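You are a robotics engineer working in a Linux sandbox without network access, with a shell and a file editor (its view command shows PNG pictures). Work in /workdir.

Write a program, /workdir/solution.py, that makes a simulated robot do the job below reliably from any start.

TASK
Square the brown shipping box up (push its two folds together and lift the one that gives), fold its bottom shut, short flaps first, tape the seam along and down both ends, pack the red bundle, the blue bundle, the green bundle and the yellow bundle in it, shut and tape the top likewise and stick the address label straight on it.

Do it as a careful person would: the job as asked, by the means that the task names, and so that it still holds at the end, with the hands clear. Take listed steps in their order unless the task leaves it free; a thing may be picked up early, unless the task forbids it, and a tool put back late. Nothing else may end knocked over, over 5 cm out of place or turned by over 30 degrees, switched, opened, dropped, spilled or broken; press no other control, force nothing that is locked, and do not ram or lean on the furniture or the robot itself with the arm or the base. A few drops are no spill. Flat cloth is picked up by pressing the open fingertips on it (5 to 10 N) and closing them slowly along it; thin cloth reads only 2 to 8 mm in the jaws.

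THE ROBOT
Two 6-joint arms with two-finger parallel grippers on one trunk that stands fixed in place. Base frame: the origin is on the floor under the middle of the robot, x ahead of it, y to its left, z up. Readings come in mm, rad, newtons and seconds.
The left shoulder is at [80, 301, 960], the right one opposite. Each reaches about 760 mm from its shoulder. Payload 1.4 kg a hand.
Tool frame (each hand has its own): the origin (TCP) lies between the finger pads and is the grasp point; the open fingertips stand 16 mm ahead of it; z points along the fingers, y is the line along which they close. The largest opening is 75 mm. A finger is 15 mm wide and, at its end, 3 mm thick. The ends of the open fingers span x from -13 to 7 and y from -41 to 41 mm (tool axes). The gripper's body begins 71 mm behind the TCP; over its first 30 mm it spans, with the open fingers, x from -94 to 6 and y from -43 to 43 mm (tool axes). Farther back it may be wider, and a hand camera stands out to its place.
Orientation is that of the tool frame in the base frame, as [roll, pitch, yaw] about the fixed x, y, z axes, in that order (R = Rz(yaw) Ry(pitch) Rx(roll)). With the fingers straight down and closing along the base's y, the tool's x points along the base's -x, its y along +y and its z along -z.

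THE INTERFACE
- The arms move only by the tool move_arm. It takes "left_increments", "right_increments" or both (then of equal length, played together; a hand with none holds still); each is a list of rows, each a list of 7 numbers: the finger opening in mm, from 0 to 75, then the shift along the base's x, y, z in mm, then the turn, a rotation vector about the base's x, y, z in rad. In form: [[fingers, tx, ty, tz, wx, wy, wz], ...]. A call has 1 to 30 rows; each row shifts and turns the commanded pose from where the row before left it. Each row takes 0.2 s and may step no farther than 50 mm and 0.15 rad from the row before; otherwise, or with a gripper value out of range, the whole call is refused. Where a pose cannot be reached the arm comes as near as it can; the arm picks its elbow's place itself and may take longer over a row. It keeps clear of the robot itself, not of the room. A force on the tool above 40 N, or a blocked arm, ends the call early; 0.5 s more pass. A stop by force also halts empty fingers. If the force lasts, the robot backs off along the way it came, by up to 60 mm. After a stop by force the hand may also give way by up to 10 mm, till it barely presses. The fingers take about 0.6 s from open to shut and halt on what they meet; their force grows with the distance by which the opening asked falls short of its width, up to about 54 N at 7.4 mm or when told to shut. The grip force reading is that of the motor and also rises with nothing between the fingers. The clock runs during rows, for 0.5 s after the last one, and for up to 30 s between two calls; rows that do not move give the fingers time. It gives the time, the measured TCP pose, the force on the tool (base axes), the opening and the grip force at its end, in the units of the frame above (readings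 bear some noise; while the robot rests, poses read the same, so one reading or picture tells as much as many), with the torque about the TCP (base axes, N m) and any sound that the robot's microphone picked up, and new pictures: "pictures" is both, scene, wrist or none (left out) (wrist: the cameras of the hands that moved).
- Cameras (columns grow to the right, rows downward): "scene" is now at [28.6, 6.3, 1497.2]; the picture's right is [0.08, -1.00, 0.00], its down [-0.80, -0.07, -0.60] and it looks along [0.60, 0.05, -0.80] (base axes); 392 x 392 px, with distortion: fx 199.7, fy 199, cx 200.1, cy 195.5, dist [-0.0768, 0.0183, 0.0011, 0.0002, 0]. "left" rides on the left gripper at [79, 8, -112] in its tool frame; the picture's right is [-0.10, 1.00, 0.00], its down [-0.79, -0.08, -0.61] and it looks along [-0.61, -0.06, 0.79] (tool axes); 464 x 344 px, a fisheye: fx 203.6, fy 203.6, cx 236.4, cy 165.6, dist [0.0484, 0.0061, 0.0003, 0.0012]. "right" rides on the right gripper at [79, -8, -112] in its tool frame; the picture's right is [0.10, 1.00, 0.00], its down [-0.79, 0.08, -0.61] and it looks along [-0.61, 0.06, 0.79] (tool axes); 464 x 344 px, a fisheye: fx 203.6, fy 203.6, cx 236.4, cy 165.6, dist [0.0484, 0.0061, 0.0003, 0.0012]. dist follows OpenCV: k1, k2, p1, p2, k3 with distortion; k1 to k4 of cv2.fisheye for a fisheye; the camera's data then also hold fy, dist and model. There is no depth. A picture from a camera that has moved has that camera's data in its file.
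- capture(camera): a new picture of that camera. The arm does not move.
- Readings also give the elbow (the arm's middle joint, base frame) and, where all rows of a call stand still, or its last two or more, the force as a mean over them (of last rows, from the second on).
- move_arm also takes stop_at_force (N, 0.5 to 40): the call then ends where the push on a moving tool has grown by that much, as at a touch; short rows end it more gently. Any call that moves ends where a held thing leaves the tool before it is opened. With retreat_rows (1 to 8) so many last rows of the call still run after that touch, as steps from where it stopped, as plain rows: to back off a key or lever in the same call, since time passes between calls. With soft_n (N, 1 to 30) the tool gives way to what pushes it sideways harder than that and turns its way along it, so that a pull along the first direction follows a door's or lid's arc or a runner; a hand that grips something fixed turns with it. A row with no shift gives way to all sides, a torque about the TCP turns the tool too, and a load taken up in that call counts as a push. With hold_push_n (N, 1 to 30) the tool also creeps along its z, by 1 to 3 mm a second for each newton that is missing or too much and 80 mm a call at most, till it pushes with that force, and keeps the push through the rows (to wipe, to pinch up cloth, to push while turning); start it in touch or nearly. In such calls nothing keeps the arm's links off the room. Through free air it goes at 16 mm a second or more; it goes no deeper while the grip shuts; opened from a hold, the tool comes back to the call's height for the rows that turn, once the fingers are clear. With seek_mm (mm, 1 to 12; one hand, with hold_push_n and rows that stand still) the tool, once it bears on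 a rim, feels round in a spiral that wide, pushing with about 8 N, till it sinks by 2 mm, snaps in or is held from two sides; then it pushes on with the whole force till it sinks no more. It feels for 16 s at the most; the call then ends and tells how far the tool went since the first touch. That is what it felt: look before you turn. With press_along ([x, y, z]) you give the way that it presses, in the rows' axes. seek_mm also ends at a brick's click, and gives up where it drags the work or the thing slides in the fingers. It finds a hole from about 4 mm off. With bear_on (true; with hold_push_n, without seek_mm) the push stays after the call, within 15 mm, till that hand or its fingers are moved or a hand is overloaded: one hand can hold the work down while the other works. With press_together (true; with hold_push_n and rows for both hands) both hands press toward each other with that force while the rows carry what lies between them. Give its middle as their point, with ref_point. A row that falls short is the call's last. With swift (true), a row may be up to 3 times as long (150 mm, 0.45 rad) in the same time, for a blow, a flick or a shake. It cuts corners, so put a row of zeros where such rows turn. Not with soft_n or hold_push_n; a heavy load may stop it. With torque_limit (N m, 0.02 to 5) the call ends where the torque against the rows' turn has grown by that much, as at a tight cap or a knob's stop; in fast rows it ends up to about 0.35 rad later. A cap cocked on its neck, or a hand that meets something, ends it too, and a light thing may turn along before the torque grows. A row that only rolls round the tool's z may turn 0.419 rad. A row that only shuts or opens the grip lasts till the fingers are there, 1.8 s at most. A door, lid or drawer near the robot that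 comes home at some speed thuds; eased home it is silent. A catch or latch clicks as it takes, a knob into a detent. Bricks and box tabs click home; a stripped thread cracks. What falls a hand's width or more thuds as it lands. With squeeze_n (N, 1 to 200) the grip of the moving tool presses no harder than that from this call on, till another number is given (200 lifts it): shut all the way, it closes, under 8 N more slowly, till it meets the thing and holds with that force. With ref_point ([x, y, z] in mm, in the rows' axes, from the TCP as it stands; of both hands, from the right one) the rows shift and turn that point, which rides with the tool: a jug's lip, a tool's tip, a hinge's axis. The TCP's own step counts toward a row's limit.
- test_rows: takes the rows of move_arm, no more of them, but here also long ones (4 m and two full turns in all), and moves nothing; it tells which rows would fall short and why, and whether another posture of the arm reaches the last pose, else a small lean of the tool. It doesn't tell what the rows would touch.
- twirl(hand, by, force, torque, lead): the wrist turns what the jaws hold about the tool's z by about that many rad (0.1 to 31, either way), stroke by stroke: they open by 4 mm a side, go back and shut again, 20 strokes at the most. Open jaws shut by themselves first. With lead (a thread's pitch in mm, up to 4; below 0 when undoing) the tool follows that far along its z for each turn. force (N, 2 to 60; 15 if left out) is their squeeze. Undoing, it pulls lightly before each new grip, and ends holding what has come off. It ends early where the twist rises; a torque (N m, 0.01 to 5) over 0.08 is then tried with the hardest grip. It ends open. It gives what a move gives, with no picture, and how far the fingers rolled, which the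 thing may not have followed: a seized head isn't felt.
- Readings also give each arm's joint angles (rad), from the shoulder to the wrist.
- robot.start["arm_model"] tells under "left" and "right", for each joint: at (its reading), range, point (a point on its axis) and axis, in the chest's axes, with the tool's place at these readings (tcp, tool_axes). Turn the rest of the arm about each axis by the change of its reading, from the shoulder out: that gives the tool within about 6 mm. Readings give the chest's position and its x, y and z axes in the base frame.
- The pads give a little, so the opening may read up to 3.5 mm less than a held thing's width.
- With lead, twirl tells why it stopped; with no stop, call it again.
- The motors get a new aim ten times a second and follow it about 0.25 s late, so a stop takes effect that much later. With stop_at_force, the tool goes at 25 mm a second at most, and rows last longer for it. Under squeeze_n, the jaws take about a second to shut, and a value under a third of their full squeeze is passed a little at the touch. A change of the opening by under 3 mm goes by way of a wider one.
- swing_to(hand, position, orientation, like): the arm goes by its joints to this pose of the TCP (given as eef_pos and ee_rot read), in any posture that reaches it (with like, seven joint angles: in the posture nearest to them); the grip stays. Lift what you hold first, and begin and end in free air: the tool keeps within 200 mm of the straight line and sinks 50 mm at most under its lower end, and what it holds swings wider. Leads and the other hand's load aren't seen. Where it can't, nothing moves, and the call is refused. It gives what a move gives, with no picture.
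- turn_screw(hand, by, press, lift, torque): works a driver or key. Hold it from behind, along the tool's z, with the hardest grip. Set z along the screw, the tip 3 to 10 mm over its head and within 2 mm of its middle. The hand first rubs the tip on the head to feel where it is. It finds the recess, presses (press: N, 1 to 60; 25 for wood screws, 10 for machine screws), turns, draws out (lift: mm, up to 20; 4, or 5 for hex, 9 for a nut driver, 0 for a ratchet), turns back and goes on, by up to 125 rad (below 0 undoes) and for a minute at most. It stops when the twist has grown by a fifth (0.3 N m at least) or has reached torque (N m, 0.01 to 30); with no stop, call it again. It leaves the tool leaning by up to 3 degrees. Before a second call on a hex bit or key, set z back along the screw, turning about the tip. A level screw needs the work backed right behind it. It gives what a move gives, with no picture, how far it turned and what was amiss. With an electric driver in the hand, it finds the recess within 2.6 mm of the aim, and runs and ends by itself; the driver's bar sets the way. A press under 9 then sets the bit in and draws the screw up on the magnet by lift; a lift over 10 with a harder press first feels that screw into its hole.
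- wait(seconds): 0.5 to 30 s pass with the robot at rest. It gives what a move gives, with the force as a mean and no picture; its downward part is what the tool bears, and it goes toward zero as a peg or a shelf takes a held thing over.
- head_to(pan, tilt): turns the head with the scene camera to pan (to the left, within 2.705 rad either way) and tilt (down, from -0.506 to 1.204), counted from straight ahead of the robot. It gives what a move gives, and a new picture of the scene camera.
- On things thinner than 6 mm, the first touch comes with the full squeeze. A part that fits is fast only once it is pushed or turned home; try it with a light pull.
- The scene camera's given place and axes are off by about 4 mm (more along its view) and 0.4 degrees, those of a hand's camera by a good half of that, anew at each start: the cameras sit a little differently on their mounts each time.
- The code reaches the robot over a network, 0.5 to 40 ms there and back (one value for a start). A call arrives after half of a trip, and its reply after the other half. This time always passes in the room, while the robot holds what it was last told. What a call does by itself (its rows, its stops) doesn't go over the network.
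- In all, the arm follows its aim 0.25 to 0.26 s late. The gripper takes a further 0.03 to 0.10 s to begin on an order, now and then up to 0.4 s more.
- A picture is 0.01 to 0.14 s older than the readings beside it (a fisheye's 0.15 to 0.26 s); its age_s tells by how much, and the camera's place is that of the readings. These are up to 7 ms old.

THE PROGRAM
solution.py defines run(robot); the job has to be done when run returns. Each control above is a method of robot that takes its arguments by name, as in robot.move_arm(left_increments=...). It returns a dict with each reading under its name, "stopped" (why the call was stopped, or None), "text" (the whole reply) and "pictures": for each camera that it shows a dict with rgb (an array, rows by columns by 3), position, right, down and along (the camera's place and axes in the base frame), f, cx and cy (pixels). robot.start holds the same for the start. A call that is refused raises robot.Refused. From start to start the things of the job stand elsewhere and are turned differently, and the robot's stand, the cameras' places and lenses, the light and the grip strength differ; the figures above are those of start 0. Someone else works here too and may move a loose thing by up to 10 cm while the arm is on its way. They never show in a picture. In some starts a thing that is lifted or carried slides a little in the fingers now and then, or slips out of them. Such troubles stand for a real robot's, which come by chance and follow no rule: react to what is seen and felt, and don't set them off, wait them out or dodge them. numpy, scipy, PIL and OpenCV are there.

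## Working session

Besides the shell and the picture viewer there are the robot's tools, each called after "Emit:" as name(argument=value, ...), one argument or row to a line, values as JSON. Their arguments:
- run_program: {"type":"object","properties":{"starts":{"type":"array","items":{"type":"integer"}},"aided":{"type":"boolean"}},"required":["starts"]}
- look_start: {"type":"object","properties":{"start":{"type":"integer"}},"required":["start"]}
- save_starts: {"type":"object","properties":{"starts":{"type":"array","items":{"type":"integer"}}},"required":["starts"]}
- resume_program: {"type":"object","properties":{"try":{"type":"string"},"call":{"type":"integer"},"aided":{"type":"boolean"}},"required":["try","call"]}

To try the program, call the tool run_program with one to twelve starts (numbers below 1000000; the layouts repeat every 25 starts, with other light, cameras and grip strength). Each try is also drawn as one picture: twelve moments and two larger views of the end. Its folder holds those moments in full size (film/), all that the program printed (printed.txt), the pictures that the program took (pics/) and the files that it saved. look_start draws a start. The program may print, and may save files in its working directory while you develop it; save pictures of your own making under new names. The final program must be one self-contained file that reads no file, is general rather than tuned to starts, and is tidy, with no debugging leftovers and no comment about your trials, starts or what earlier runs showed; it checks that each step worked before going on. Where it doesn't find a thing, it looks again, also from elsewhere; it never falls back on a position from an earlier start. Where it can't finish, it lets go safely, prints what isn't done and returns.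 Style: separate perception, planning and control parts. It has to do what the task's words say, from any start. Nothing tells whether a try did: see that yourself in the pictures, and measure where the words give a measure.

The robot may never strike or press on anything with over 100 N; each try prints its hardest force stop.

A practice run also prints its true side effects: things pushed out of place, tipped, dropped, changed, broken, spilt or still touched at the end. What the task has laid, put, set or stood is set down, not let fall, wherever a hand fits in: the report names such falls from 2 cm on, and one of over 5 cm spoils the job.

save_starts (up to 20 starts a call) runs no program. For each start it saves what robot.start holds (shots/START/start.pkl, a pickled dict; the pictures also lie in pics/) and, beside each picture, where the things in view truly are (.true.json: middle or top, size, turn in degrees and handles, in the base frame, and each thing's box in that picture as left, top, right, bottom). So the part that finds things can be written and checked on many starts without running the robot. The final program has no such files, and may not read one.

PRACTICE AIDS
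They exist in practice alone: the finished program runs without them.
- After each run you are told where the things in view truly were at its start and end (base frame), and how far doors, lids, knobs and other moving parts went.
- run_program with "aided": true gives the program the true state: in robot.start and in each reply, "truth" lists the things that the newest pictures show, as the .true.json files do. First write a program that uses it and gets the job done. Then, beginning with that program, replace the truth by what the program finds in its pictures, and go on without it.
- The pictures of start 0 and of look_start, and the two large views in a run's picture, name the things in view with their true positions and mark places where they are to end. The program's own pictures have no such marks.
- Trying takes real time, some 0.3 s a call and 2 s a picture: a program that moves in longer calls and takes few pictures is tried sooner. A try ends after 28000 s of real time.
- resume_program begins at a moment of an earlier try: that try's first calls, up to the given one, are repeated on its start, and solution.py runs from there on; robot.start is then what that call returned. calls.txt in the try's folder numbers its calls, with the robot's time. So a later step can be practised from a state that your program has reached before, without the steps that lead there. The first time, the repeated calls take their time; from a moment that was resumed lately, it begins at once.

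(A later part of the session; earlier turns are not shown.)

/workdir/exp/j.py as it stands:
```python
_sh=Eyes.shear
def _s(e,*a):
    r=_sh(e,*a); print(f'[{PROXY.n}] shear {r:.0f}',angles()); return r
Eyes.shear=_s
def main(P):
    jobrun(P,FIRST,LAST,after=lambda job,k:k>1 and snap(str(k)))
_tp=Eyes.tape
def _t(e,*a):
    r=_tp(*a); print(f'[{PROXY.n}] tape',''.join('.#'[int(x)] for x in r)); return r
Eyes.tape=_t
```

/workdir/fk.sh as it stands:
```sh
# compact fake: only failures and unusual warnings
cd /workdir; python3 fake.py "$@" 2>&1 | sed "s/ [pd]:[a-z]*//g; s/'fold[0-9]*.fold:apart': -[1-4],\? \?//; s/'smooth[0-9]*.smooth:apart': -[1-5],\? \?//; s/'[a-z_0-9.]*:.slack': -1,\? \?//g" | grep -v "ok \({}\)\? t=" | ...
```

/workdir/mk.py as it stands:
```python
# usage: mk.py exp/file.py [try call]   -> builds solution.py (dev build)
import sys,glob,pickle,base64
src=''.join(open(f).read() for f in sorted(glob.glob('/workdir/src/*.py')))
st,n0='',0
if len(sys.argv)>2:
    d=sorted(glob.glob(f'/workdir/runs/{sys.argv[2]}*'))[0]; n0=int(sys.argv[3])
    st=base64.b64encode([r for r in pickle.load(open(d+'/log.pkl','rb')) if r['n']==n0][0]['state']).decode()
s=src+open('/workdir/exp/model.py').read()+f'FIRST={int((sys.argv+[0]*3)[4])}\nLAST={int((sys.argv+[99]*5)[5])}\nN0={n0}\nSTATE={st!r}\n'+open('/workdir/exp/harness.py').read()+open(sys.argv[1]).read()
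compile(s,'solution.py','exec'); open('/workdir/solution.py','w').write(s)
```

```bash
cd /workdir && cat src/g1_job.py
```

```text
# ============================================================================
# Control: the steps of the job
# ============================================================================
class Job(Handler):
    def __init__(self, robot):
        super().__init__(robot)
        self.loose, self.gun_home = ["gun", *BUNDLES], None
        self.lane = self.steering = 0.0     # how far left of the seam the roller should run, and how much more it is told

    def steps(self):
        def shutting(end):
            return [(f"folding the {end} shut", self.fold_flaps), (f"taping the {end}", self.tape)]

        return [("looking the table over", self.survey),
                ("making room", self.make_room),
                ("squaring the box up", self.square),
                ("standing the box bottom up", self.stand_up),
                *shutting("bottom"),
                ("turning the box over", self.turn_over),
                *((f"packing the {NAMES[name]}", self.pack, name) for name in BUNDLES),
                *shutting("top"),
                ("sticking the label on", self.label),
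                ("putting the tape gun back", self.put_gun_back)]

    def survey(self):
        """Find everything, and calibrate the arms on the flat box and the instruction card."""
        rig, scene = self.rig, self.scene
        self.park(*self.arms)
        rig.turn_head(0.0)
        views = self.views()
        self.eyes.survey(views[0])
        for name in NAMES:
            if not self.eyes.find(name, views):
                self.locate(name)
        for goals in self.plan.vantage_points():
            with suppress(NoRoom):
                rig.travel(goals)
                views += [rig.view(hand) for hand in HANDS]
        self.park(*self.arms)
        calibration = Calibration(rig.arms, views, scene.box.foot, scene.places["leaflet"])
        if np.median(calibration.agreement) < 0.6 or calibration.agreement[0] < 0.5:
            raise Trouble("the cameras' views of the box don't agree")
        rig.adopt(calibration)
        foot, scene.places["leaflet"] = calibration.things(calibration.values)
        scene.put("box", foot)
        views = self.views()
        scene.places["table"] = find_table(views[0])
        for name in NAMES:
            self.eyes.find(name, views)
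        self.eyes.lit_card, self.gun_home = self.eyes.brightness(views[0], scene.box), scene.frame("gun")

    def make_room(self):
        """Clear the things from around the flat box, and slide it to where both hands reach it well."""
        self.locate("box")
        foot = self.plan.squaring_place()
        self.clear(self.plan.work_zone() + self.plan.squaring_zone(foot), self.loose)
        for _ in range(3):
            if np.less(gap(self.scene.box.foot, foot), (16, 0.07)).all():
                return
            self.drag("box", self.approach("box", self.plan.slide, foot), 7)
            self.locate("box", *self.arms)
        raise Trouble("the flat box doesn't slide")

    def square(self):
        """Push the folds together, lift the right one, and bend the walls past square so that they stay there."""
        rig, left, right = self.rig, self.left, self.right
        plan = self.approach("box", self.plan.squaring)
        flat = self.scene.box
        left.push_point, right.push_point = TIP, FOLD_FINGER - 8 * EZ

        def lift(shear, newtons=0.0, down=0.0, up=0.0):
            return flat.foot @ fold_lift(shear, up), flat.foot[:3, :3] @ (0, newtons, -down)

        def hold(newtons):
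            return flat.foot @ FOLD_STOP, flat.foot[:3, :3] @ (0, -newtons, -3 - newtons / 20)

        self.reach(plan, flat.foot, 0.15, rest=1)
        rig.settle(left, right)
        self.reach(plan, flat.foot, step=8)
        for newtons in (28, 29):
            for stage, step in (([(2, 0), (2, newtons)], 5), ([(14, newtons)], 6), ([(22, 18), (32, 9), (45, 4)], 8)):
                rig.move({left: [hold(n) for _, n in stage], right: [lift(*s) for s in stage]}, step, rest=3)
            if self.eyes.shear(self.views(), [flat.raised(a) for a in (10, 40)]) > 27:
                break
            rig.move({right: [lift(a, 4) for a in (30, 15, 2)]}, 12)
        else:
            raise Trouble("the box doesn't open")
        rig.move({left: hold(2), right: [lift(a, 2) for a in range(54, 100, 9)] + [lift(100, 1, 3)]}, 12)
        rig.move({left: [(left.goal, EASE), flat.foot @ shifted(FOLD_STOP, (-10, 45, 50)),
                         flat.foot @ shifted(FOLD_STOP, (-60, 190, 150))]}, 25)
        rig.move({right: [lift(a, 1, 2) for a in range(105, 136, 5)]}, 12)
        rig.wait(4)
        rig.move({right: [lift(a, up=up) for a, up in zip(range(130, 79, -10), (8, 12, 12, 15, 26, 45))]}, 10)
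        rig.move({right: shifted(right.goal, (-50, -120, 20))})
        self.eyes.shear(self.views(), [flat.raised(85)])

    def stand_up(self):
        self.clear(self.plan.work_zone() + self.plan.turning_zone(self.scene.box.foot), self.loose)
        self.quarter_turn([(self.plan.folding_place @ pose(R=rz(90)), -8), *self.plan.feet(9)])

    def turn_over(self):
        """Two quarter turns bring the taped bottom down."""
        feet = self.plan.feet(0)
        self.clear(self.plan.work_zone() + self.plan.turning_zone(feet[0][0]), self.loose)
        while self.scene.box.lower != Carton.SHUT:
            if abs(self.scene.box.yaw) > 10:
                self.tip(0, feet)
            self.quarter_turn(feet)

    def quarter_turn(self, feet):
        with suppress(NoRoom):
            return self.tip(90, feet)
        self.tip(0, self.plan.turning_feet(feet))
        self.tip(90, feet)

    def tip(self, angle, feet):
        """Squeeze the box between the hands, turn it and set it down."""
        plan = self.approach("box", self.plan.turn, angle, feet)
        before = self.scene.box
        self.reach(plan, before.foot, step=7)
        for arm in self.arms:
            arm.push_point = NAIL
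        for way in ([before.foot], plan.way):
            self.rig.move({t.arm: [(t.at(frame), -7.5 * t.arm.side * frame[:3, 1]) for frame in way]
                           for t in plan.touches}, 13, rest=2)
        self.rig.press({arm: EASE for arm in self.arms}, rest=2)
        self.scene.box = plan.result
        self.reach(plan, plan.way[-1], 1)
        if angle and not self.eyes.turned(self.views()[0], plan.result, before.changed(foot=feet[0][0])):
            raise Trouble("the box didn't turn with the hands")

    def bring_box(self, feet, leeway=(32, 0.15)):
        """See to it that the upright box stands near the first of the feet, or at least on one of them."""
        self.locate("box")
        if np.greater(gap(self.scene.box.foot, feet[0][0]), leeway).any():
            if self.scene.box.upper == Carton.SHUT:
                self.tip(0, feet)
            else:
                self.swing(feet[0][0])

    def swing(self, foot, *bends):
        """Pinch a flap, bend it to one of these angles, if any, and turn the box by it."""
        rig, left, right = self.rig, self.left, self.right
        plan = self.approach("box", self.plan.swing, foot, bends)
        box = self.scene.box
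        self.reach(plan, box.foot, rest=1)
        rig.jaws({left: SHUT}, rows=4)
        if not 1 < left.width < 8:
            raise Trouble(f"the jaws shut to {left.width:.0f} mm on the flap")
        self.scene.box = plan.result.changed(foot=blend(box.foot, foot, 0.5))
        if bends:
            rig.move({left: plan.way[1:5]}, 12, rest=6)
        if right.push.any():
            rig.withdraw(right, *np.array([(20, 0, 40), (150, 0, 50)]) @ box.foot[:3, :3].T)
        rig.move({left: plan.way[5:-1]}, 20, rest=2)
        self.scene.box = plan.result
        rig.jaws({left: plan.touches[0].width})
        rig.move({left: plan.way[-1]}, 20)

    def stroke(self, plan, arm, angles, newtons):
        """The stops that take a hand with its flap through angles, pushing so hard at each."""
        box, (k, posing) = self.scene.box, plan.result[arm]
        arm.push_point = RIGHT_NAIL if arm.grip else NAIL
        return [(box.foot @ posing(a), -n * (box.foot @ box.flap(k, a))[:3, 0]) for a, n in np.broadcast(angles, newtons)]

    def fold(self, plan, strokes, step=12, rest=2):
        self.rig.move({arm: self.stroke(plan, arm, *strokes[arm]) for arm in plan.arms if arm in strokes}, step, rest=rest)

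    def on_flap(self, arm, k):
        """At what angle the fingertips stand about a flap's hinge, and how far from it."""
        out, _, up = apply(inv(self.scene.box.foot @ self.scene.box.flap(k, 0)) @ arm.pose, arm.push_point)
        return deg(math.atan2(-out, up)), math.hypot(out, up)

    def note_flap(self, k, angle):
        self.scene.box = self.scene.box.bent(k, angle)

    def fold_flaps(self):
        """A long flap jams on short ones that spring up, so it is tucked over them while a hand keeps them down."""
        along = self.plan.taping_feet
        if self.scene.packed and self.scene.box.upper == Carton.OPEN:
            with suppress(NoRoom):      # the box has stood on this flap; leaning in, it would block the short ones
                self.swing(self.scene.box.foot, -14)
        if self.scene.box.upper[2] < 34:
            self.fold_short_flaps()
            self.swing(along[0][0], 72, 69, 66, 62)
        self.bring_box(along, (45, 0.2))
        self.fold_long_flaps()

    def fold_short_flaps(self):
        """Crease the short flaps as far as the contents allow. The right hand stays on its flap."""
        left, right = self.arms
        self.bring_box([(self.plan.folding_place, 0)], (32, 0.1))
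        limit, firmly = (103, 7) if self.scene.packed else (152, 3.5)
        jobs = {right: (0, -8, limit)} if self.scene.box.upper[2] else {left: (1, -8, 152), right: (0, -8, limit)}
        plan = self.approach("box", self.plan.flaps, jobs)
        for k in (0, 1):
            self.note_flap(k, 88)
        angles = np.arange(2, 153, 10)
        newtons = np.interp(angles, (0, 55), (0, 3.5))
        self.fold(plan, {left: (angles, newtons),
                         right: (np.minimum(angles, limit), np.where(angles > limit, firmly, newtons))})
        self.rig.wait(4)
        short = [arm for arm, (k, *_) in jobs.items() if self.on_flap(arm, k)[0] < (88, 132)[k]]
        angles = np.arange(140, 50, -12)
        self.fold(plan, {left: (angles, 0), right: (np.clip(angles, 100, limit), firmly / 2)}, 15, 0)
        if short:
            raise Trouble(f"the {short[0].name} short flap doesn't fold far enough")

    def fold_long_flaps(self):
        """Crease the long flaps in turn. The left hand stays astride its edge, so that the right can't shove the box."""
        rig, left, right, rests = self.rig, self.left, self.right, self.scene.box.upper
        plan = self.approach("box", self.plan.flaps, {left: (2, rests[2] - 8, 90), right: (3, rests[3] - 8, 90)})
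        self.fold(plan, {left: ([rests[2]], 0), right: ([rests[3]], 0)}, rest=0)
        self.fold(plan, {left: (np.linspace(rests[2], 90, 8), np.linspace(1, 8, 8))})
        self.check_long_flap(left, 2)
        stops = self.stroke(plan, right, np.linspace(rests[3], 90, 12), [3, *np.linspace(5, 8, 11)])
        astride = self.stroke(plan, left, [90], 0)[0][0]
        rig.move({left: (astride, -11 * EZ)})
        rig.move({right: stops, left: [(astride, push * (-0.8, -0.8, 0) - 11 * EZ) for _, push in stops]}, 12, rest=2)
        self.check_long_flap(right, 3)
        rig.wait(3)
        self.fold(plan, dict.fromkeys(self.arms, (range(90, 20, -10), (4, 2, 1, 0, 0, 0, 0))), 15, 0)

    def check_long_flap(self, arm, k):
        self.locate("box")
        angle, radius = self.on_flap(arm, k)
        if abs(angle - 90) > 19 or not 35 < radius < 92:
            self.note_flap(k, 0.8 * self.scene.box.upper[k])
            for arm in self.arms:
                self.rig.withdraw(arm, self.scene.box.foot[:3, :3] @ (0, 70 * arm.side, 60))
            raise Trouble("a long flap jams")
        self.note_flap(k, Carton.AJAR[k])

    def take_gun(self):
        """Take the gun the way round that taping needs; turn it on the table first if that is out of reach."""
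        for zone in (self.plan.work_zone(), []):
            with suppress(NoRoom):
                return self.pick("gun", self.plan.take_gun)
            with suppress(NoRoom):
                self.shift("gun", zone, for_use=True)
        return self.pick("gun", self.plan.take_gun)

    def hold_down(self, plan, newtons):
        self.left.push_point = NAIL
        touch, foot = plan.touches[0], self.scene.box.foot
        ajar = self.scene.box.upper != Carton.SHUT
        self.rig.move({self.left: [touch.at(foot, 0.65), (touch.at(foot, 0.35), -EZ * 6 * ajar),
                                   (touch.at(foot), -EZ * 10 * ajar), (touch.at(foot), -EZ * newtons)]}, 8, rest=2)
        self.scene.box = self.scene.box.changed(upper=Carton.SHUT)

    def roll(self, *stops, step=7):
        """Take the roller through stops (along the seam, height, tilt, push along, push down); tell what was heard."""
        box, arm = self.scene.box, self.right
        self.rig.heard, arm.push_point = "", apply(inv(arm.grasp), ROLLER)
        lane = box.foot @ pose(EY * (self.lane + self.steering))
        self.rig.move({arm: [(lane @ rolling(box, *stop) @ arm.grasp, -ahead * lane[:3, 0] - down * EZ)
                             for *stop, ahead, down in stops]}, step, rest=2)
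        return self.rig.heard

    def lay(self, along_seam, tilt):
        """Roll on along the lid. If the tape isn't heard coming off the roll, press harder and a little to either side."""
        arm, lane = self.right, self.lane
        for self.lane, push in ((lane, 9), (lane + 7, 10), (lane - 7, 11), (lane, 11)):
            heard = self.roll((along_seam, 12, tilt, 0, push))
            if "snap" in heard:
                raise Trouble("the tape parted too early")
            astray = apply(inv(self.scene.box.foot) @ arm.pose @ inv(arm.grasp), ROLLER)[1] - self.lane
            self.steering -= np.clip(0.7 * astray, -5, 5)
            if "rip" in heard:
                return

    def tape(self):
        """Lay one strip up the far end, along the seam and down the near end."""
        if self.seam_is_taped():
            return
        self.bring_box(self.plan.taping_feet, (32, 0.15) if self.plan.can_tape() else (5, 0.03))
        if not self.right.thing:
            self.take_gun()
        self.start_strip()
        self.finish_strip()
        self.park(self.left)
        self.set_aside(self.right)
        if not self.seam_is_taped():
            raise Trouble("the tape doesn't cover the whole seam")

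    def seam_is_taped(self):
        """Whether it is, all along. Even a bit of tape at its far end keeps the flaps shut."""
        self.scene.box = self.scene.box.changed(upper=Carton.AJAR)
        self.park(*self.arms)
        self.scene.box = self.scene.box.changed(upper=Carton.SHUT)
        self.locate("box")
        taped = self.eyes.tape(self.views()[0], self.scene.box)
        if not taped[1:4].all():
            self.scene.box = self.scene.box.changed(upper=Carton.AJAR)
        return taped.mean() > 0.9 and taped[-1]

    def start_strip(self):
        """While the left hand holds the flaps down, roll up the far end and a short way along the seam."""
        rig, right = self.rig, self.right
        rig.travel({right: self.scene.box.foot @ shifted(rolling(self.scene.box, -168, 20, 78), (0, -60, 0)) @ right.grasp})
        self.hold_down(self.approach("box", self.plan.hold), 17)
        self.locate("box", self.left)
        self.check_grasp(right)
        self.lane = self.steering = 0
        self.roll((-165, 10, 87, 0, 0), (-160, -46, 87, 0, 0), step=20)
        rig.settle(right)
        for self.lane, height, push in ((1, -46, 6.5), (1, -38, 7.5), (-11, -40, 7.5), (13, -40, 7.5)):
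            if "rip" in self.roll((-148, height, 87, 0, 0), (-136, height, 87, 0, 0), (-136, height, 87, push, 0)):
                break
        else:
            raise Trouble("the tape doesn't take hold on the box's end")
        self.roll((-136, -17, 87, 6.5, 0), (-136, -16, 87, 0, 0))
        self.steering = 7
        self.roll((-140, -4, 85, 0, 0), (-140, 30, 70, 0, 0), (-110, 32, 58, 0, 0), (-110, 20, 55, 0, 0),
                  (-110, 12, 55, 0, 1), (-110, 12, 55, 0, 9), step=12)
        self.lay(-64, 55)
        self.roll((-68, 12, 55, 0, 3))

    def finish_strip(self):
        """The left hand makes way and holds the box beside the seam; roll on, down the near end, and part the tape."""
        rig, left, foot = self.rig, self.left, self.scene.box.foot
        beside = self.plan.hold(beside=True)
        rig.move({left: [(shifted(left.goal, foot[:3, :3] @ way), -EZ * newtons)
                         for way, newtons in (((-8, 0, 0), 3), ((-45, 15, 8), 0), ((-55, 120, 35), 0))]}, 20)
        left.grip = beside.touches[0].width
        rig.travel({left: beside.touches[0].at(foot, 1)})
        self.hold_down(beside, 10)
        for along_seam, tilt in ((0, 50), (55, 46), (110, 42)):
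            self.lay(along_seam, tilt)
        self.steering *= 0.4
        self.roll((116, 14, 40, 0, 2), (135, 14, 40, 0, 0), (155, 10, 40, 0, 0), (150, -14, 40, 0, 0))
        rig.press({left: -17 * EZ})
        self.roll((136, -14, 40, 0, 0), (136, -14, 40, -7, 0))
        for self.lane, push in ((self.lane, 7), (self.lane + 8, 8.5), (self.lane - 8, 8.5)):
            if "rip" in self.roll((136, -56, 40, -push, 0)):
                break
        else:
            raise Trouble("the tape doesn't stick to the box's near end")
        self.roll((136, -56, 40, 0, 0))
        rig.move({self.right: self.plan.parting()}, 15)
        rig.withdraw(left, (0, 40, 60))

    def gun_is_back(self, *arms):
        self.locate("gun", *arms)
        return np.less(gap(self.scene.frame("gun"), self.gun_home), (40, 0.25)).all()

    def put_gun_back(self):
        self.park(*self.arms)
        if self.gun_is_back():
            return
        self.locate("box")
        if not self.plan.gun_returns(self.gun_home):
            self.tip(0, self.plan.feet(0, aside=70))
        plan = self.pick("gun", lambda: self.plan.move("gun", self.plan.gun_returns(self.gun_home)))
        self.put(self.right, plan.way[0])
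        if not self.gun_is_back(self.right):
            raise Trouble("the tape gun isn't back in its place")
        self.park(*self.arms)

    def lay_ready(self, name):
        """Shift a bundle to where it can be taken for packing. If it is hemmed in, first shift what lies nearest."""
        zone = [Block(self.plan.packing_place, (290, 240, 400))]
        with suppress(NoRoom):
            return self.shift(name, zone, for_use=True)
        for neighbour in self.plan.neighbours(name):
            with suppress(NoRoom):
                if neighbour == "box":
                    self.swing(self.plan.feet(0, aside=-25)[0][0])
                else:
                    self.shift(neighbour, zone + [Drum(self.scene.frame(name), (260, 260, 200))])
                return self.shift(name, zone, for_use=True)
        raise Trouble(f"the {NAMES[name]} is out of the hand's reach")

    def pack(self, name):
        rig, arm = self.rig, self.left
        self.park(*self.arms)
        for _ in range(6):
            self.bring_box([(self.plan.packing_place, 0)])
            with suppress(NoRoom):
                self.pick(name, self.plan.take_for_packing, name)
                break
            self.lay_ready(name)
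        else:
            raise Trouble(f"the {NAMES[name]} can't be taken so that it fits into the box")
        rig.travel({arm: self.scene.box.foot @ choose(self.plan.lowering(arm.grasp), "lower the bundle")[0]})
        self.locate("box", arm)
        way = [self.scene.box.foot @ T for T in choose(self.plan.lowering(arm.grasp), "lower the bundle")]
        rig.move({arm: way[0]})
        rig.settle(arm)
        rig.move({arm: way[1:-1]}, 20, rest=1)
        rig.settle(arm, rounds=1)
        rig.move({arm: shifted(way[-1], -EZ)}, 10, rest=2)
        place = arm.pose @ inv(arm.grasp)
        self.release(arm, arm.width + 10)
        rig.move({arm: way[-2::-1]}, 20, rest=1)
        if not self.eyes.packed(name, [rig.view(arm.name)], pose(place[:3, 3], rz(bearing(place[:3, 0])))):
            raise Trouble(f"the {NAMES[name]} doesn't show in the box")
        self.loose.remove(name)

    def label(self):
        """Peel the label off its feeder and stick it on one half of the lid, along the seam."""
        if not self.right.thing:
            self.peel()
        wanted = self.stick()
        self.locate("box")
        wanted = self.scene.box.foot @ wanted
        seen = self.eyes.label(self.views(), wanted)
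        if seen is None or gap(seen, wanted)[0] > 40:
            raise Trouble("the label doesn't show on the lid")
        if gap(seen, wanted)[1] > rad(10):
            raise Spoilt("the label isn't straight")

    def peel(self):
        rig, arm = self.rig, self.right
        self.park(*self.arms)
        self.locate("box")
        for _ in range(3):
            if not self.plan.label_plans(self.scene.box, self.plan.peelings("gun")):
                self.tip(0, self.plan.label_feet())
                self.locate("box")
        for remedy in (self.put_gun_back, partial(self.shift, "gun", [Drum(self.scene.frame("feeder"), (420, 420, 200))])):
            if not self.plan.label_plans(self.scene.box, self.plan.peelings()):
                with suppress(NoRoom):
                    remedy()
        plan = self.approach("feeder", self.plan.take_label)
        self.reach(plan, self.scene.frame("feeder"), step=8, rest=1)
        rig.settle(arm)
        rig.jaws({arm: SHUT}, rows=5)
        rig.move({arm: [shifted(arm.goal, EZ * up) for up in (8, 50, 110)]}, 7)
        arm.carry("label", plan.result)
        if not self.eyes.label_taken(self.views(arm)):
            arm.carry(None)
            raise Trouble("the label is still on its feeder")

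    def stick(self):
        """Lay the label's far end on the lid, hold it there while the jaws slide off, and press the rest on.

        Gives the label's place in the frame of the box's foot.
        """
        rig, left, right, box, grasp = self.rig, self.left, self.right, self.scene.box, self.right.grasp
        side, slope, turn = best_few(self.plan.sticking(box, grasp), 1, -np.inf)[0][1]
        rig.travel({right: laying(box, side, slope, 110) @ grasp,
                    left: self.plan.smoothing(30, side + 120, turn).at(box.foot, 2)})
        self.locate("box", left)
        box = self.scene.box
        rig.move({right: laying(box, side, slope, 100) @ grasp})
        rig.settle(right)
        rig.move({right: [laying(box, side, slope, h) @ grasp for h in (70, 55, 40, 28, 15)]}, 5, rest=2)
        self.smooth(30, side, turn)
        right.carry(None)
        rig.jaws({right: 8}, rows=4)
        for stop, step in zip(slipping_off(right.goal), (4, 10)):
            rig.move({right: stop}, step, rest=1)
        rig.withdraw(left, EZ * 40)
        self.park(*self.arms)
        rig.travel({left: self.plan.smoothing(0, side, turn).at(box.foot, 1)})
        for x in (0, -32):
            self.smooth(x, side, turn)
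        rig.withdraw(left, EZ * 50)
        self.park(left)
        return box.lid @ pose(EY * side)

    def smooth(self, *spot):
        arm, touch, foot = self.left, self.plan.smoothing(*spot), self.scene.box.foot
        arm.grip, arm.push_point = touch.width, NAIL
        self.rig.move({arm: [(arm.goal, EASE), shifted(arm.goal, EZ * 25 * arm.push.any()), touch.at(foot, 1)]}, 15)
        self.rig.move({arm: [touch.at(foot), (touch.at(foot), -9 * EZ)]}, 6, rest=4)


def run(robot):
    job = Job(robot)
    steps = job.steps()
    for k, (_, step, *args) in enumerate(steps):
        try:
            job.attempt(step, *args)
        except (Trouble, robot.Refused) as trouble:
            job.let_go()
            print(f"Giving up: {trouble}. Not done: {'; '.join(s[0] for s in steps[k:])}.")
            return
    print("The box is packed, taped and labelled.")
```

```bash
cd /workdir && (time timeout 280 sh fk.sh 060_start30:308:7) 2>&1 | tail -12 & cd /workdir && (time timeout 500 sh fk.sh 1 101 13) 2>&1 | tail -20; wait
```

```text
real	0m37.889s
user	0m22.842s
sys	0m0.753s
101/0 ok RAKE30 RAKE38 {'lay_ready364.reach:lyellow': 0} t=756 cpu=51
1/0 ok RAKE30 {} t=843 cpu=65

real	2m0.644s
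user	2m48.487s
sys	0m1.950s
```

```bash
cd /workdir && cat exp/harness.py && python3 mk.py exp/j.py && cat brief.py
```

```text
# ---- development harness (never part of the final program) ----
import pickle, sys, traceback, base64, time as _time
np.set_printoptions(precision=1, suppress=True, linewidth=170)
class Proxy:
    def __init__(s,robot):
        s._r=robot; s.start=dict(robot.start); s.start.setdefault('arm_model',MODEL); s.Refused=robot.Refused; s.log=[]; s.truth={}; s.n=N0; s.rig=None; s.job=None; s._keep(robot.start,'start',{})
    def _keep(s,r,name,kw):
        s.seen={}
        for t in r.get('truth',[]) or []: s.seen[t['name'].replace('brown shipping box','').strip() or 'box']=t
        s.truth.update(s.seen); s.log.append(dict(r,call=name,kw=kw,n=s.n,real=_time.time()))
    def state(s):
        if s.rig is None: return None
        st={h:{k:v for k,v in a.__dict__.items() if k!='chain'} for h,a in s.rig.arms.items()}; st['head']=s.rig.head_mount; st['scene']=s.rig.scene.__dict__
        if s.job is not None: st['eyes']={k:v for k,v in s.job.eyes.__dict__.items() if k not in('rig','scene')}
        st['job']={k:v for k,v in s.job.__dict__.items() if k not in('rig','left','right','robot','scene','eyes','plan','arms')} if s.job is not None else {}
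        return pickle.dumps(_plain(st))
    def mark(s):
        if 'state' not in s.log[-1]: s.log[-1]['state']=s.state()
    def __getattr__(s,name):
        f=getattr(s._r,name)
        def g(**kw):
            s.mark(); s.n+=1
            r=f(**kw); s._keep(r,name,kw)
            if r.get('stopped'): print(f'  [{s.n}] STOP',r['stopped'])
            for l in r['text'].split('\n'):
                if not l.startswith(('left_','right_','time','chest','head','left joints allow','right joints allow','pictures','truth','camera')) and l.strip() and name!='capture': print(f'  [{s.n}] !',l[:200])
            return r
        return g
def _plain(x):
    if isinstance(x,dict): return {k:_plain(v) for k,v in x.items()}
    if isinstance(x,(list,tuple)): return type(x)(_plain(v) for v in x)
    if type(x).__name__ in globals() and hasattr(x,'__dict__'): return {'__class':type(x).__name__,**_plain(x.__dict__)}
    return x
def _rich(x):
    if isinstance(x,dict):
        d={k:_rich(v) for k,v in x.items() if k!='__class'}
        if '__class' not in x: return d
        c=globals()[x['__class']]; o=c.__new__(c); o.__dict__.update(d); return o
    if isinstance(x,(list,tuple)): return type(x)(_rich(v) for v in x)
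    return x
CAL={0:dict(left=([-.49,-.55,.11,1.71,-.85,-5.49],[8.5,-3.8,1.5]),right=([.06,-.25,.41,-.21,.59,2.06],[-1,.6,2.5])),
     2:dict(left=([-.47,-.08,-.59,-3.37,-.81,-1.26],[-14.7,0,6.9]),right=([.18,-.34,0,-3.26,1.57,-1.94],[-12.7,3.7,6.2])),
     6:dict(left=([.17,-.42,.82,1.95,.43,-.94],[13.6,.2,3.6]),right=([-.17,-.12,-.74,1.98,-.4,-.58],[7.8,2,2.5]))}
def devrig(P,cal=None,job=None):
    g=job.rig if job else Rig(P,Scene()); P.rig=g; P.job=job
    if cal is not None:
        for h,a in g.arms.items(): a.offsets=np.radians(CAL[cal][h][0]); a.shift=vec(*CAL[cal][h][1])
    if STATE:
        st=_rich(pickle.loads(base64.b64decode(STATE)))
        for h,a in g.arms.items(): a.__dict__.update(st[h])
        g.head_mount=st['head']; g.scene.__dict__.update(st.get('scene',{}))
        if job: job.__dict__.update(st['job']); job.eyes.__dict__.update(st.get('eyes',{}))
    return g
def snap(tag='',*cams):
    P=PROXY; seen={}
    for c in cams or ('scene',):
        P.capture(camera=c); P.log[-1]['tag']=tag; seen.update(P.seen)
    out=[]
    for k,t in sorted(seen.items()):
        if 'now' in t: out.append(''.join(w[0] for w in k.replace('back','k').split())+'=%.0f'%t['now'])
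        elif k=='box': out.append(f"box{t['centre']} yaw{t['yaw']} tilt{t['tilt']}")
    print(f'[{P.n}] t={P.rig.reply["time"]} {tag}:',' '.join(out))
def true_blocks(T=None):
    T=T or PROXY.truth; out={'table':Block(pose((650,0,720)),(900,1500,40))}
    for k,t in T.items():
        if 'bundle' in k or k=='label feeder': out[k]=Block(pose(t['centre'],rz(t['yaw'])),t['size'])
        elif 'flap' in k:
            d=unit(np.subtract(t['centre'],t['pivot'])); out[k]=Block(pose(t['centre'],aim(d,t['axis'])),(164 if k[0] in 'lr' else 234,4,86))
        elif 'wall' in k:
            d=unit(np.subtract(t['centre'],t['pivot'])); out[k]=Block(pose(t['centre'],aim(d,t['axis'])),(101,4,170 if k[0] in 'lr' else 240))
        elif k=='blue tape gun' and t['centre'][2]<775:
            G=pose(t['handles'][0],rz(t['yaw'])); out['roll']=Block(G@pose((129,27,0)),(100,100,58)); out['handle']=Block(G,(122,22,32))
    return out
def near(limit=6):
    for h,a in PROXY.rig.arms.items():
        loc=hand_outline(round(a.width)); pts=apply(a.pose,loc)
        o=[f'{k}:{d.min():.0f}@{loc[d.argmin()].round()}' for k,b in true_blocks().items() for d in [b.distance(pts)] if d.min()<limit]
        if o: print('   near',h,*o)
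def where(tag=''):
    g=PROXY.rig
    print(f'[{PROXY.n}] {tag}',*[f"| {h[0]} {a.pose[:3,3]} e{a.pose[:3,3]-a.goal[:3,3]} r{rotvec(a.pose[:3,:3]@a.goal[:3,:3].T)*57.3} F{a.force} w{a.width}" for h,a in g.arms.items()])
_row=Arm.row
def _marked(a,*q,**k): PROXY.mark(); return _row(a,*q,**k)
Arm.row=_marked
def run(robot):
    global PROXY
    P=PROXY=Proxy(robot); old=sys.stdout; sys.stdout=open('out.txt','w',buffering=1); t0=_time.time()
    try: main(P)
    except BaseException: traceback.print_exc(file=sys.stdout)
    finally:
        P.mark(); print('END call',P.n,'real',round(_time.time()-t0),'cpu',round(_time.process_time()))
        for r in P.log:
            r['pictures']={c:dict(p,rgb=cv2.imencode('.jpg',p['rgb'],[1,96,cv2.IMWRITE_JPEG_SAMPLING_FACTOR,cv2.IMWRITE_JPEG_SAMPLING_FACTOR_444])[1]) for c,p in (r.get('pictures') or {}).items()}
        pickle.dump(P.log,open('log.pkl','wb')); sys.stdout=old
def boxpose():
    T=PROXY.truth; f=vec(*T['box']['centre']); k=vec(*T['back wall']['centre'])
    return (f+k)/2, wrap(T['box']['yaw'],180)
ROL=vec(235,-30,0)
def gun(c,s,a,h,th):
    u=-s*math.cos(rad(th))-EZ*math.sin(rad(th)); v=-s*math.sin(rad(th))+EZ*math.cos(rad(th))
    return placed(c+s*a+EZ*h,np.column_stack([u,v,np.cross(u,v)]),ROL)
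def gunpose(P):
    t=P.truth['blue tape gun']; print('   gun',{k:t[k] for k in('centre','yaw','tilt','handles','foot_top_z')})
def tell(name):
    t=PROXY.seen.get(name) or dict(PROXY.truth[name],stale=1); print('   ',name,*[f'{k}={t[k]}' for k in('centre','size','yaw','tilt','foot_top_z','stale') if k in t])
def true_frame(name):
    T=PROXY.seen
    if name+' bundle' in T: t=T[name+' bundle']; return pose(t['centre'],rz(t['yaw']+180))
    if name=='gun' and 'blue tape gun' in T: t=T['blue tape gun']; return placed(t['centre'],rz(t['yaw']),(87,19,0))
    if name=='feeder' and 'address label' in T: t=T['address label']; return pose(t['centre'],rz(t['yaw']+90))
    if name=='box':
        for a,b in(('box','back wall'),('left wall','right wall')):
            if a in T and b in T: return pose((vec(*T[a]['centre'])+T[b]['centre'])/2,rz(PROXY.truth['box']['yaw']))
def angles():
    return ' '.join(''.join(w[0] for w in k.replace('back','k').split()[:2])+'%.0f'%t['now'] for k,t in sorted(PROXY.seen.items()) if 'now' in t and abs(t['now'])>2 and k not in('back wall','right wall'))+(' tilt%d'%PROXY.seen['box']['tilt'] if 'box' in PROXY.seen else '')
_find=Eyes.find
def _found(e,name,views,*a,**k):
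    b=e.scene.frame(name) if e.scene.knows(name) else None
    ok=_find(e,name,views,*a,**k); T=true_frame(name); s=''
    if ok:
        A=e.scene.frame(name)
        if b is not None and name!='box' and gap(A,b)[0]<3 and len(views)==1: return ok
        s=f'{A[:2,3].round().astype(int)} {bearing(A[:3,0]):.0f}'+('' if b is None else f' moved{gap(A,b)[0]:.0f}')
        if T is not None: s+=f' err{np.r_[(A-T)[:2,3],wrap(bearing(A[:3,0])-bearing(T[:3,0]),90 if name=="box" else 360)].round().astype(int)}'
    if VERBOSE or not ok: print(f'[{PROXY.n}] see{len(views)} {name}',s or 'NOT FOUND',angles() if name=='box' else '')
    return ok
Eyes.find=_found; VERBOSE=False
def jobrun(P,first=0,last=99,after=None):
    global VERBOSE
    job=Job(P); devrig(P,job=job)
    for k,(what,step,*args) in enumerate(job.steps()):
        if first<=k<=last:
            VERBOSE=k>0; print(f'== {k} {what} [{P.n}] t={job.rig.reply["time"]:.0f}'); job.attempt(step,*args,tries=TRIES)
            if after: after(job,k)
    return job
TRIES=3
# brief.py [run] [tail]: step calls, troubles and the last lines of each try
import sys,glob,re,os
n=sys.argv[1] if len(sys.argv)>1 and sys.argv[1]!='-' else sorted(os.listdir('/workdir/runs'))[-1][:3]; tail=int(sys.argv[2]) if len(sys.argv)>2 else 8
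for d in sorted(glob.glob(f'/workdir/runs/{n}*')):
    L=[re.sub(r' +',' ',l.rstrip()).replace('[ ','[').replace(' ]',']') for l in open(d+'/out.txt')]
    print('##',d.split('/')[-1],' '.join(m[1]+'@'+m[2] for l in L for m in [re.match(r'== (\d+).*\[(\d+)\]',l)] if m))
    tb=[m[1] for l in L for m in [re.search(r'File "solution.py", line \d+, in (\S+)',l)] if m][4:]
    i=next((k for k,l in enumerate(L) if l.startswith('Traceback')),None)
    if i is not None: L=L[:i]+['>'.join(tb)]+L[-2:]
    L=[l for l in L if 'heard: rip' not in l and '! stopped' not in l and 'see1' not in l and 'stops so far' not in l]; last=''
    for k,l in enumerate(L):
        m=re.search(r'\[(\d+)\]',l); last=m[0] if m else last
        if k>=len(L)-tail or re.search(r'^Trying|^Not |^Giv|^NOTE|\] ! (?!heard: snap)|tape .*(#\.|\.#)|moved([4-9]\d|\d\d\d)',l): print(('' if m else last)+l[:190])
```

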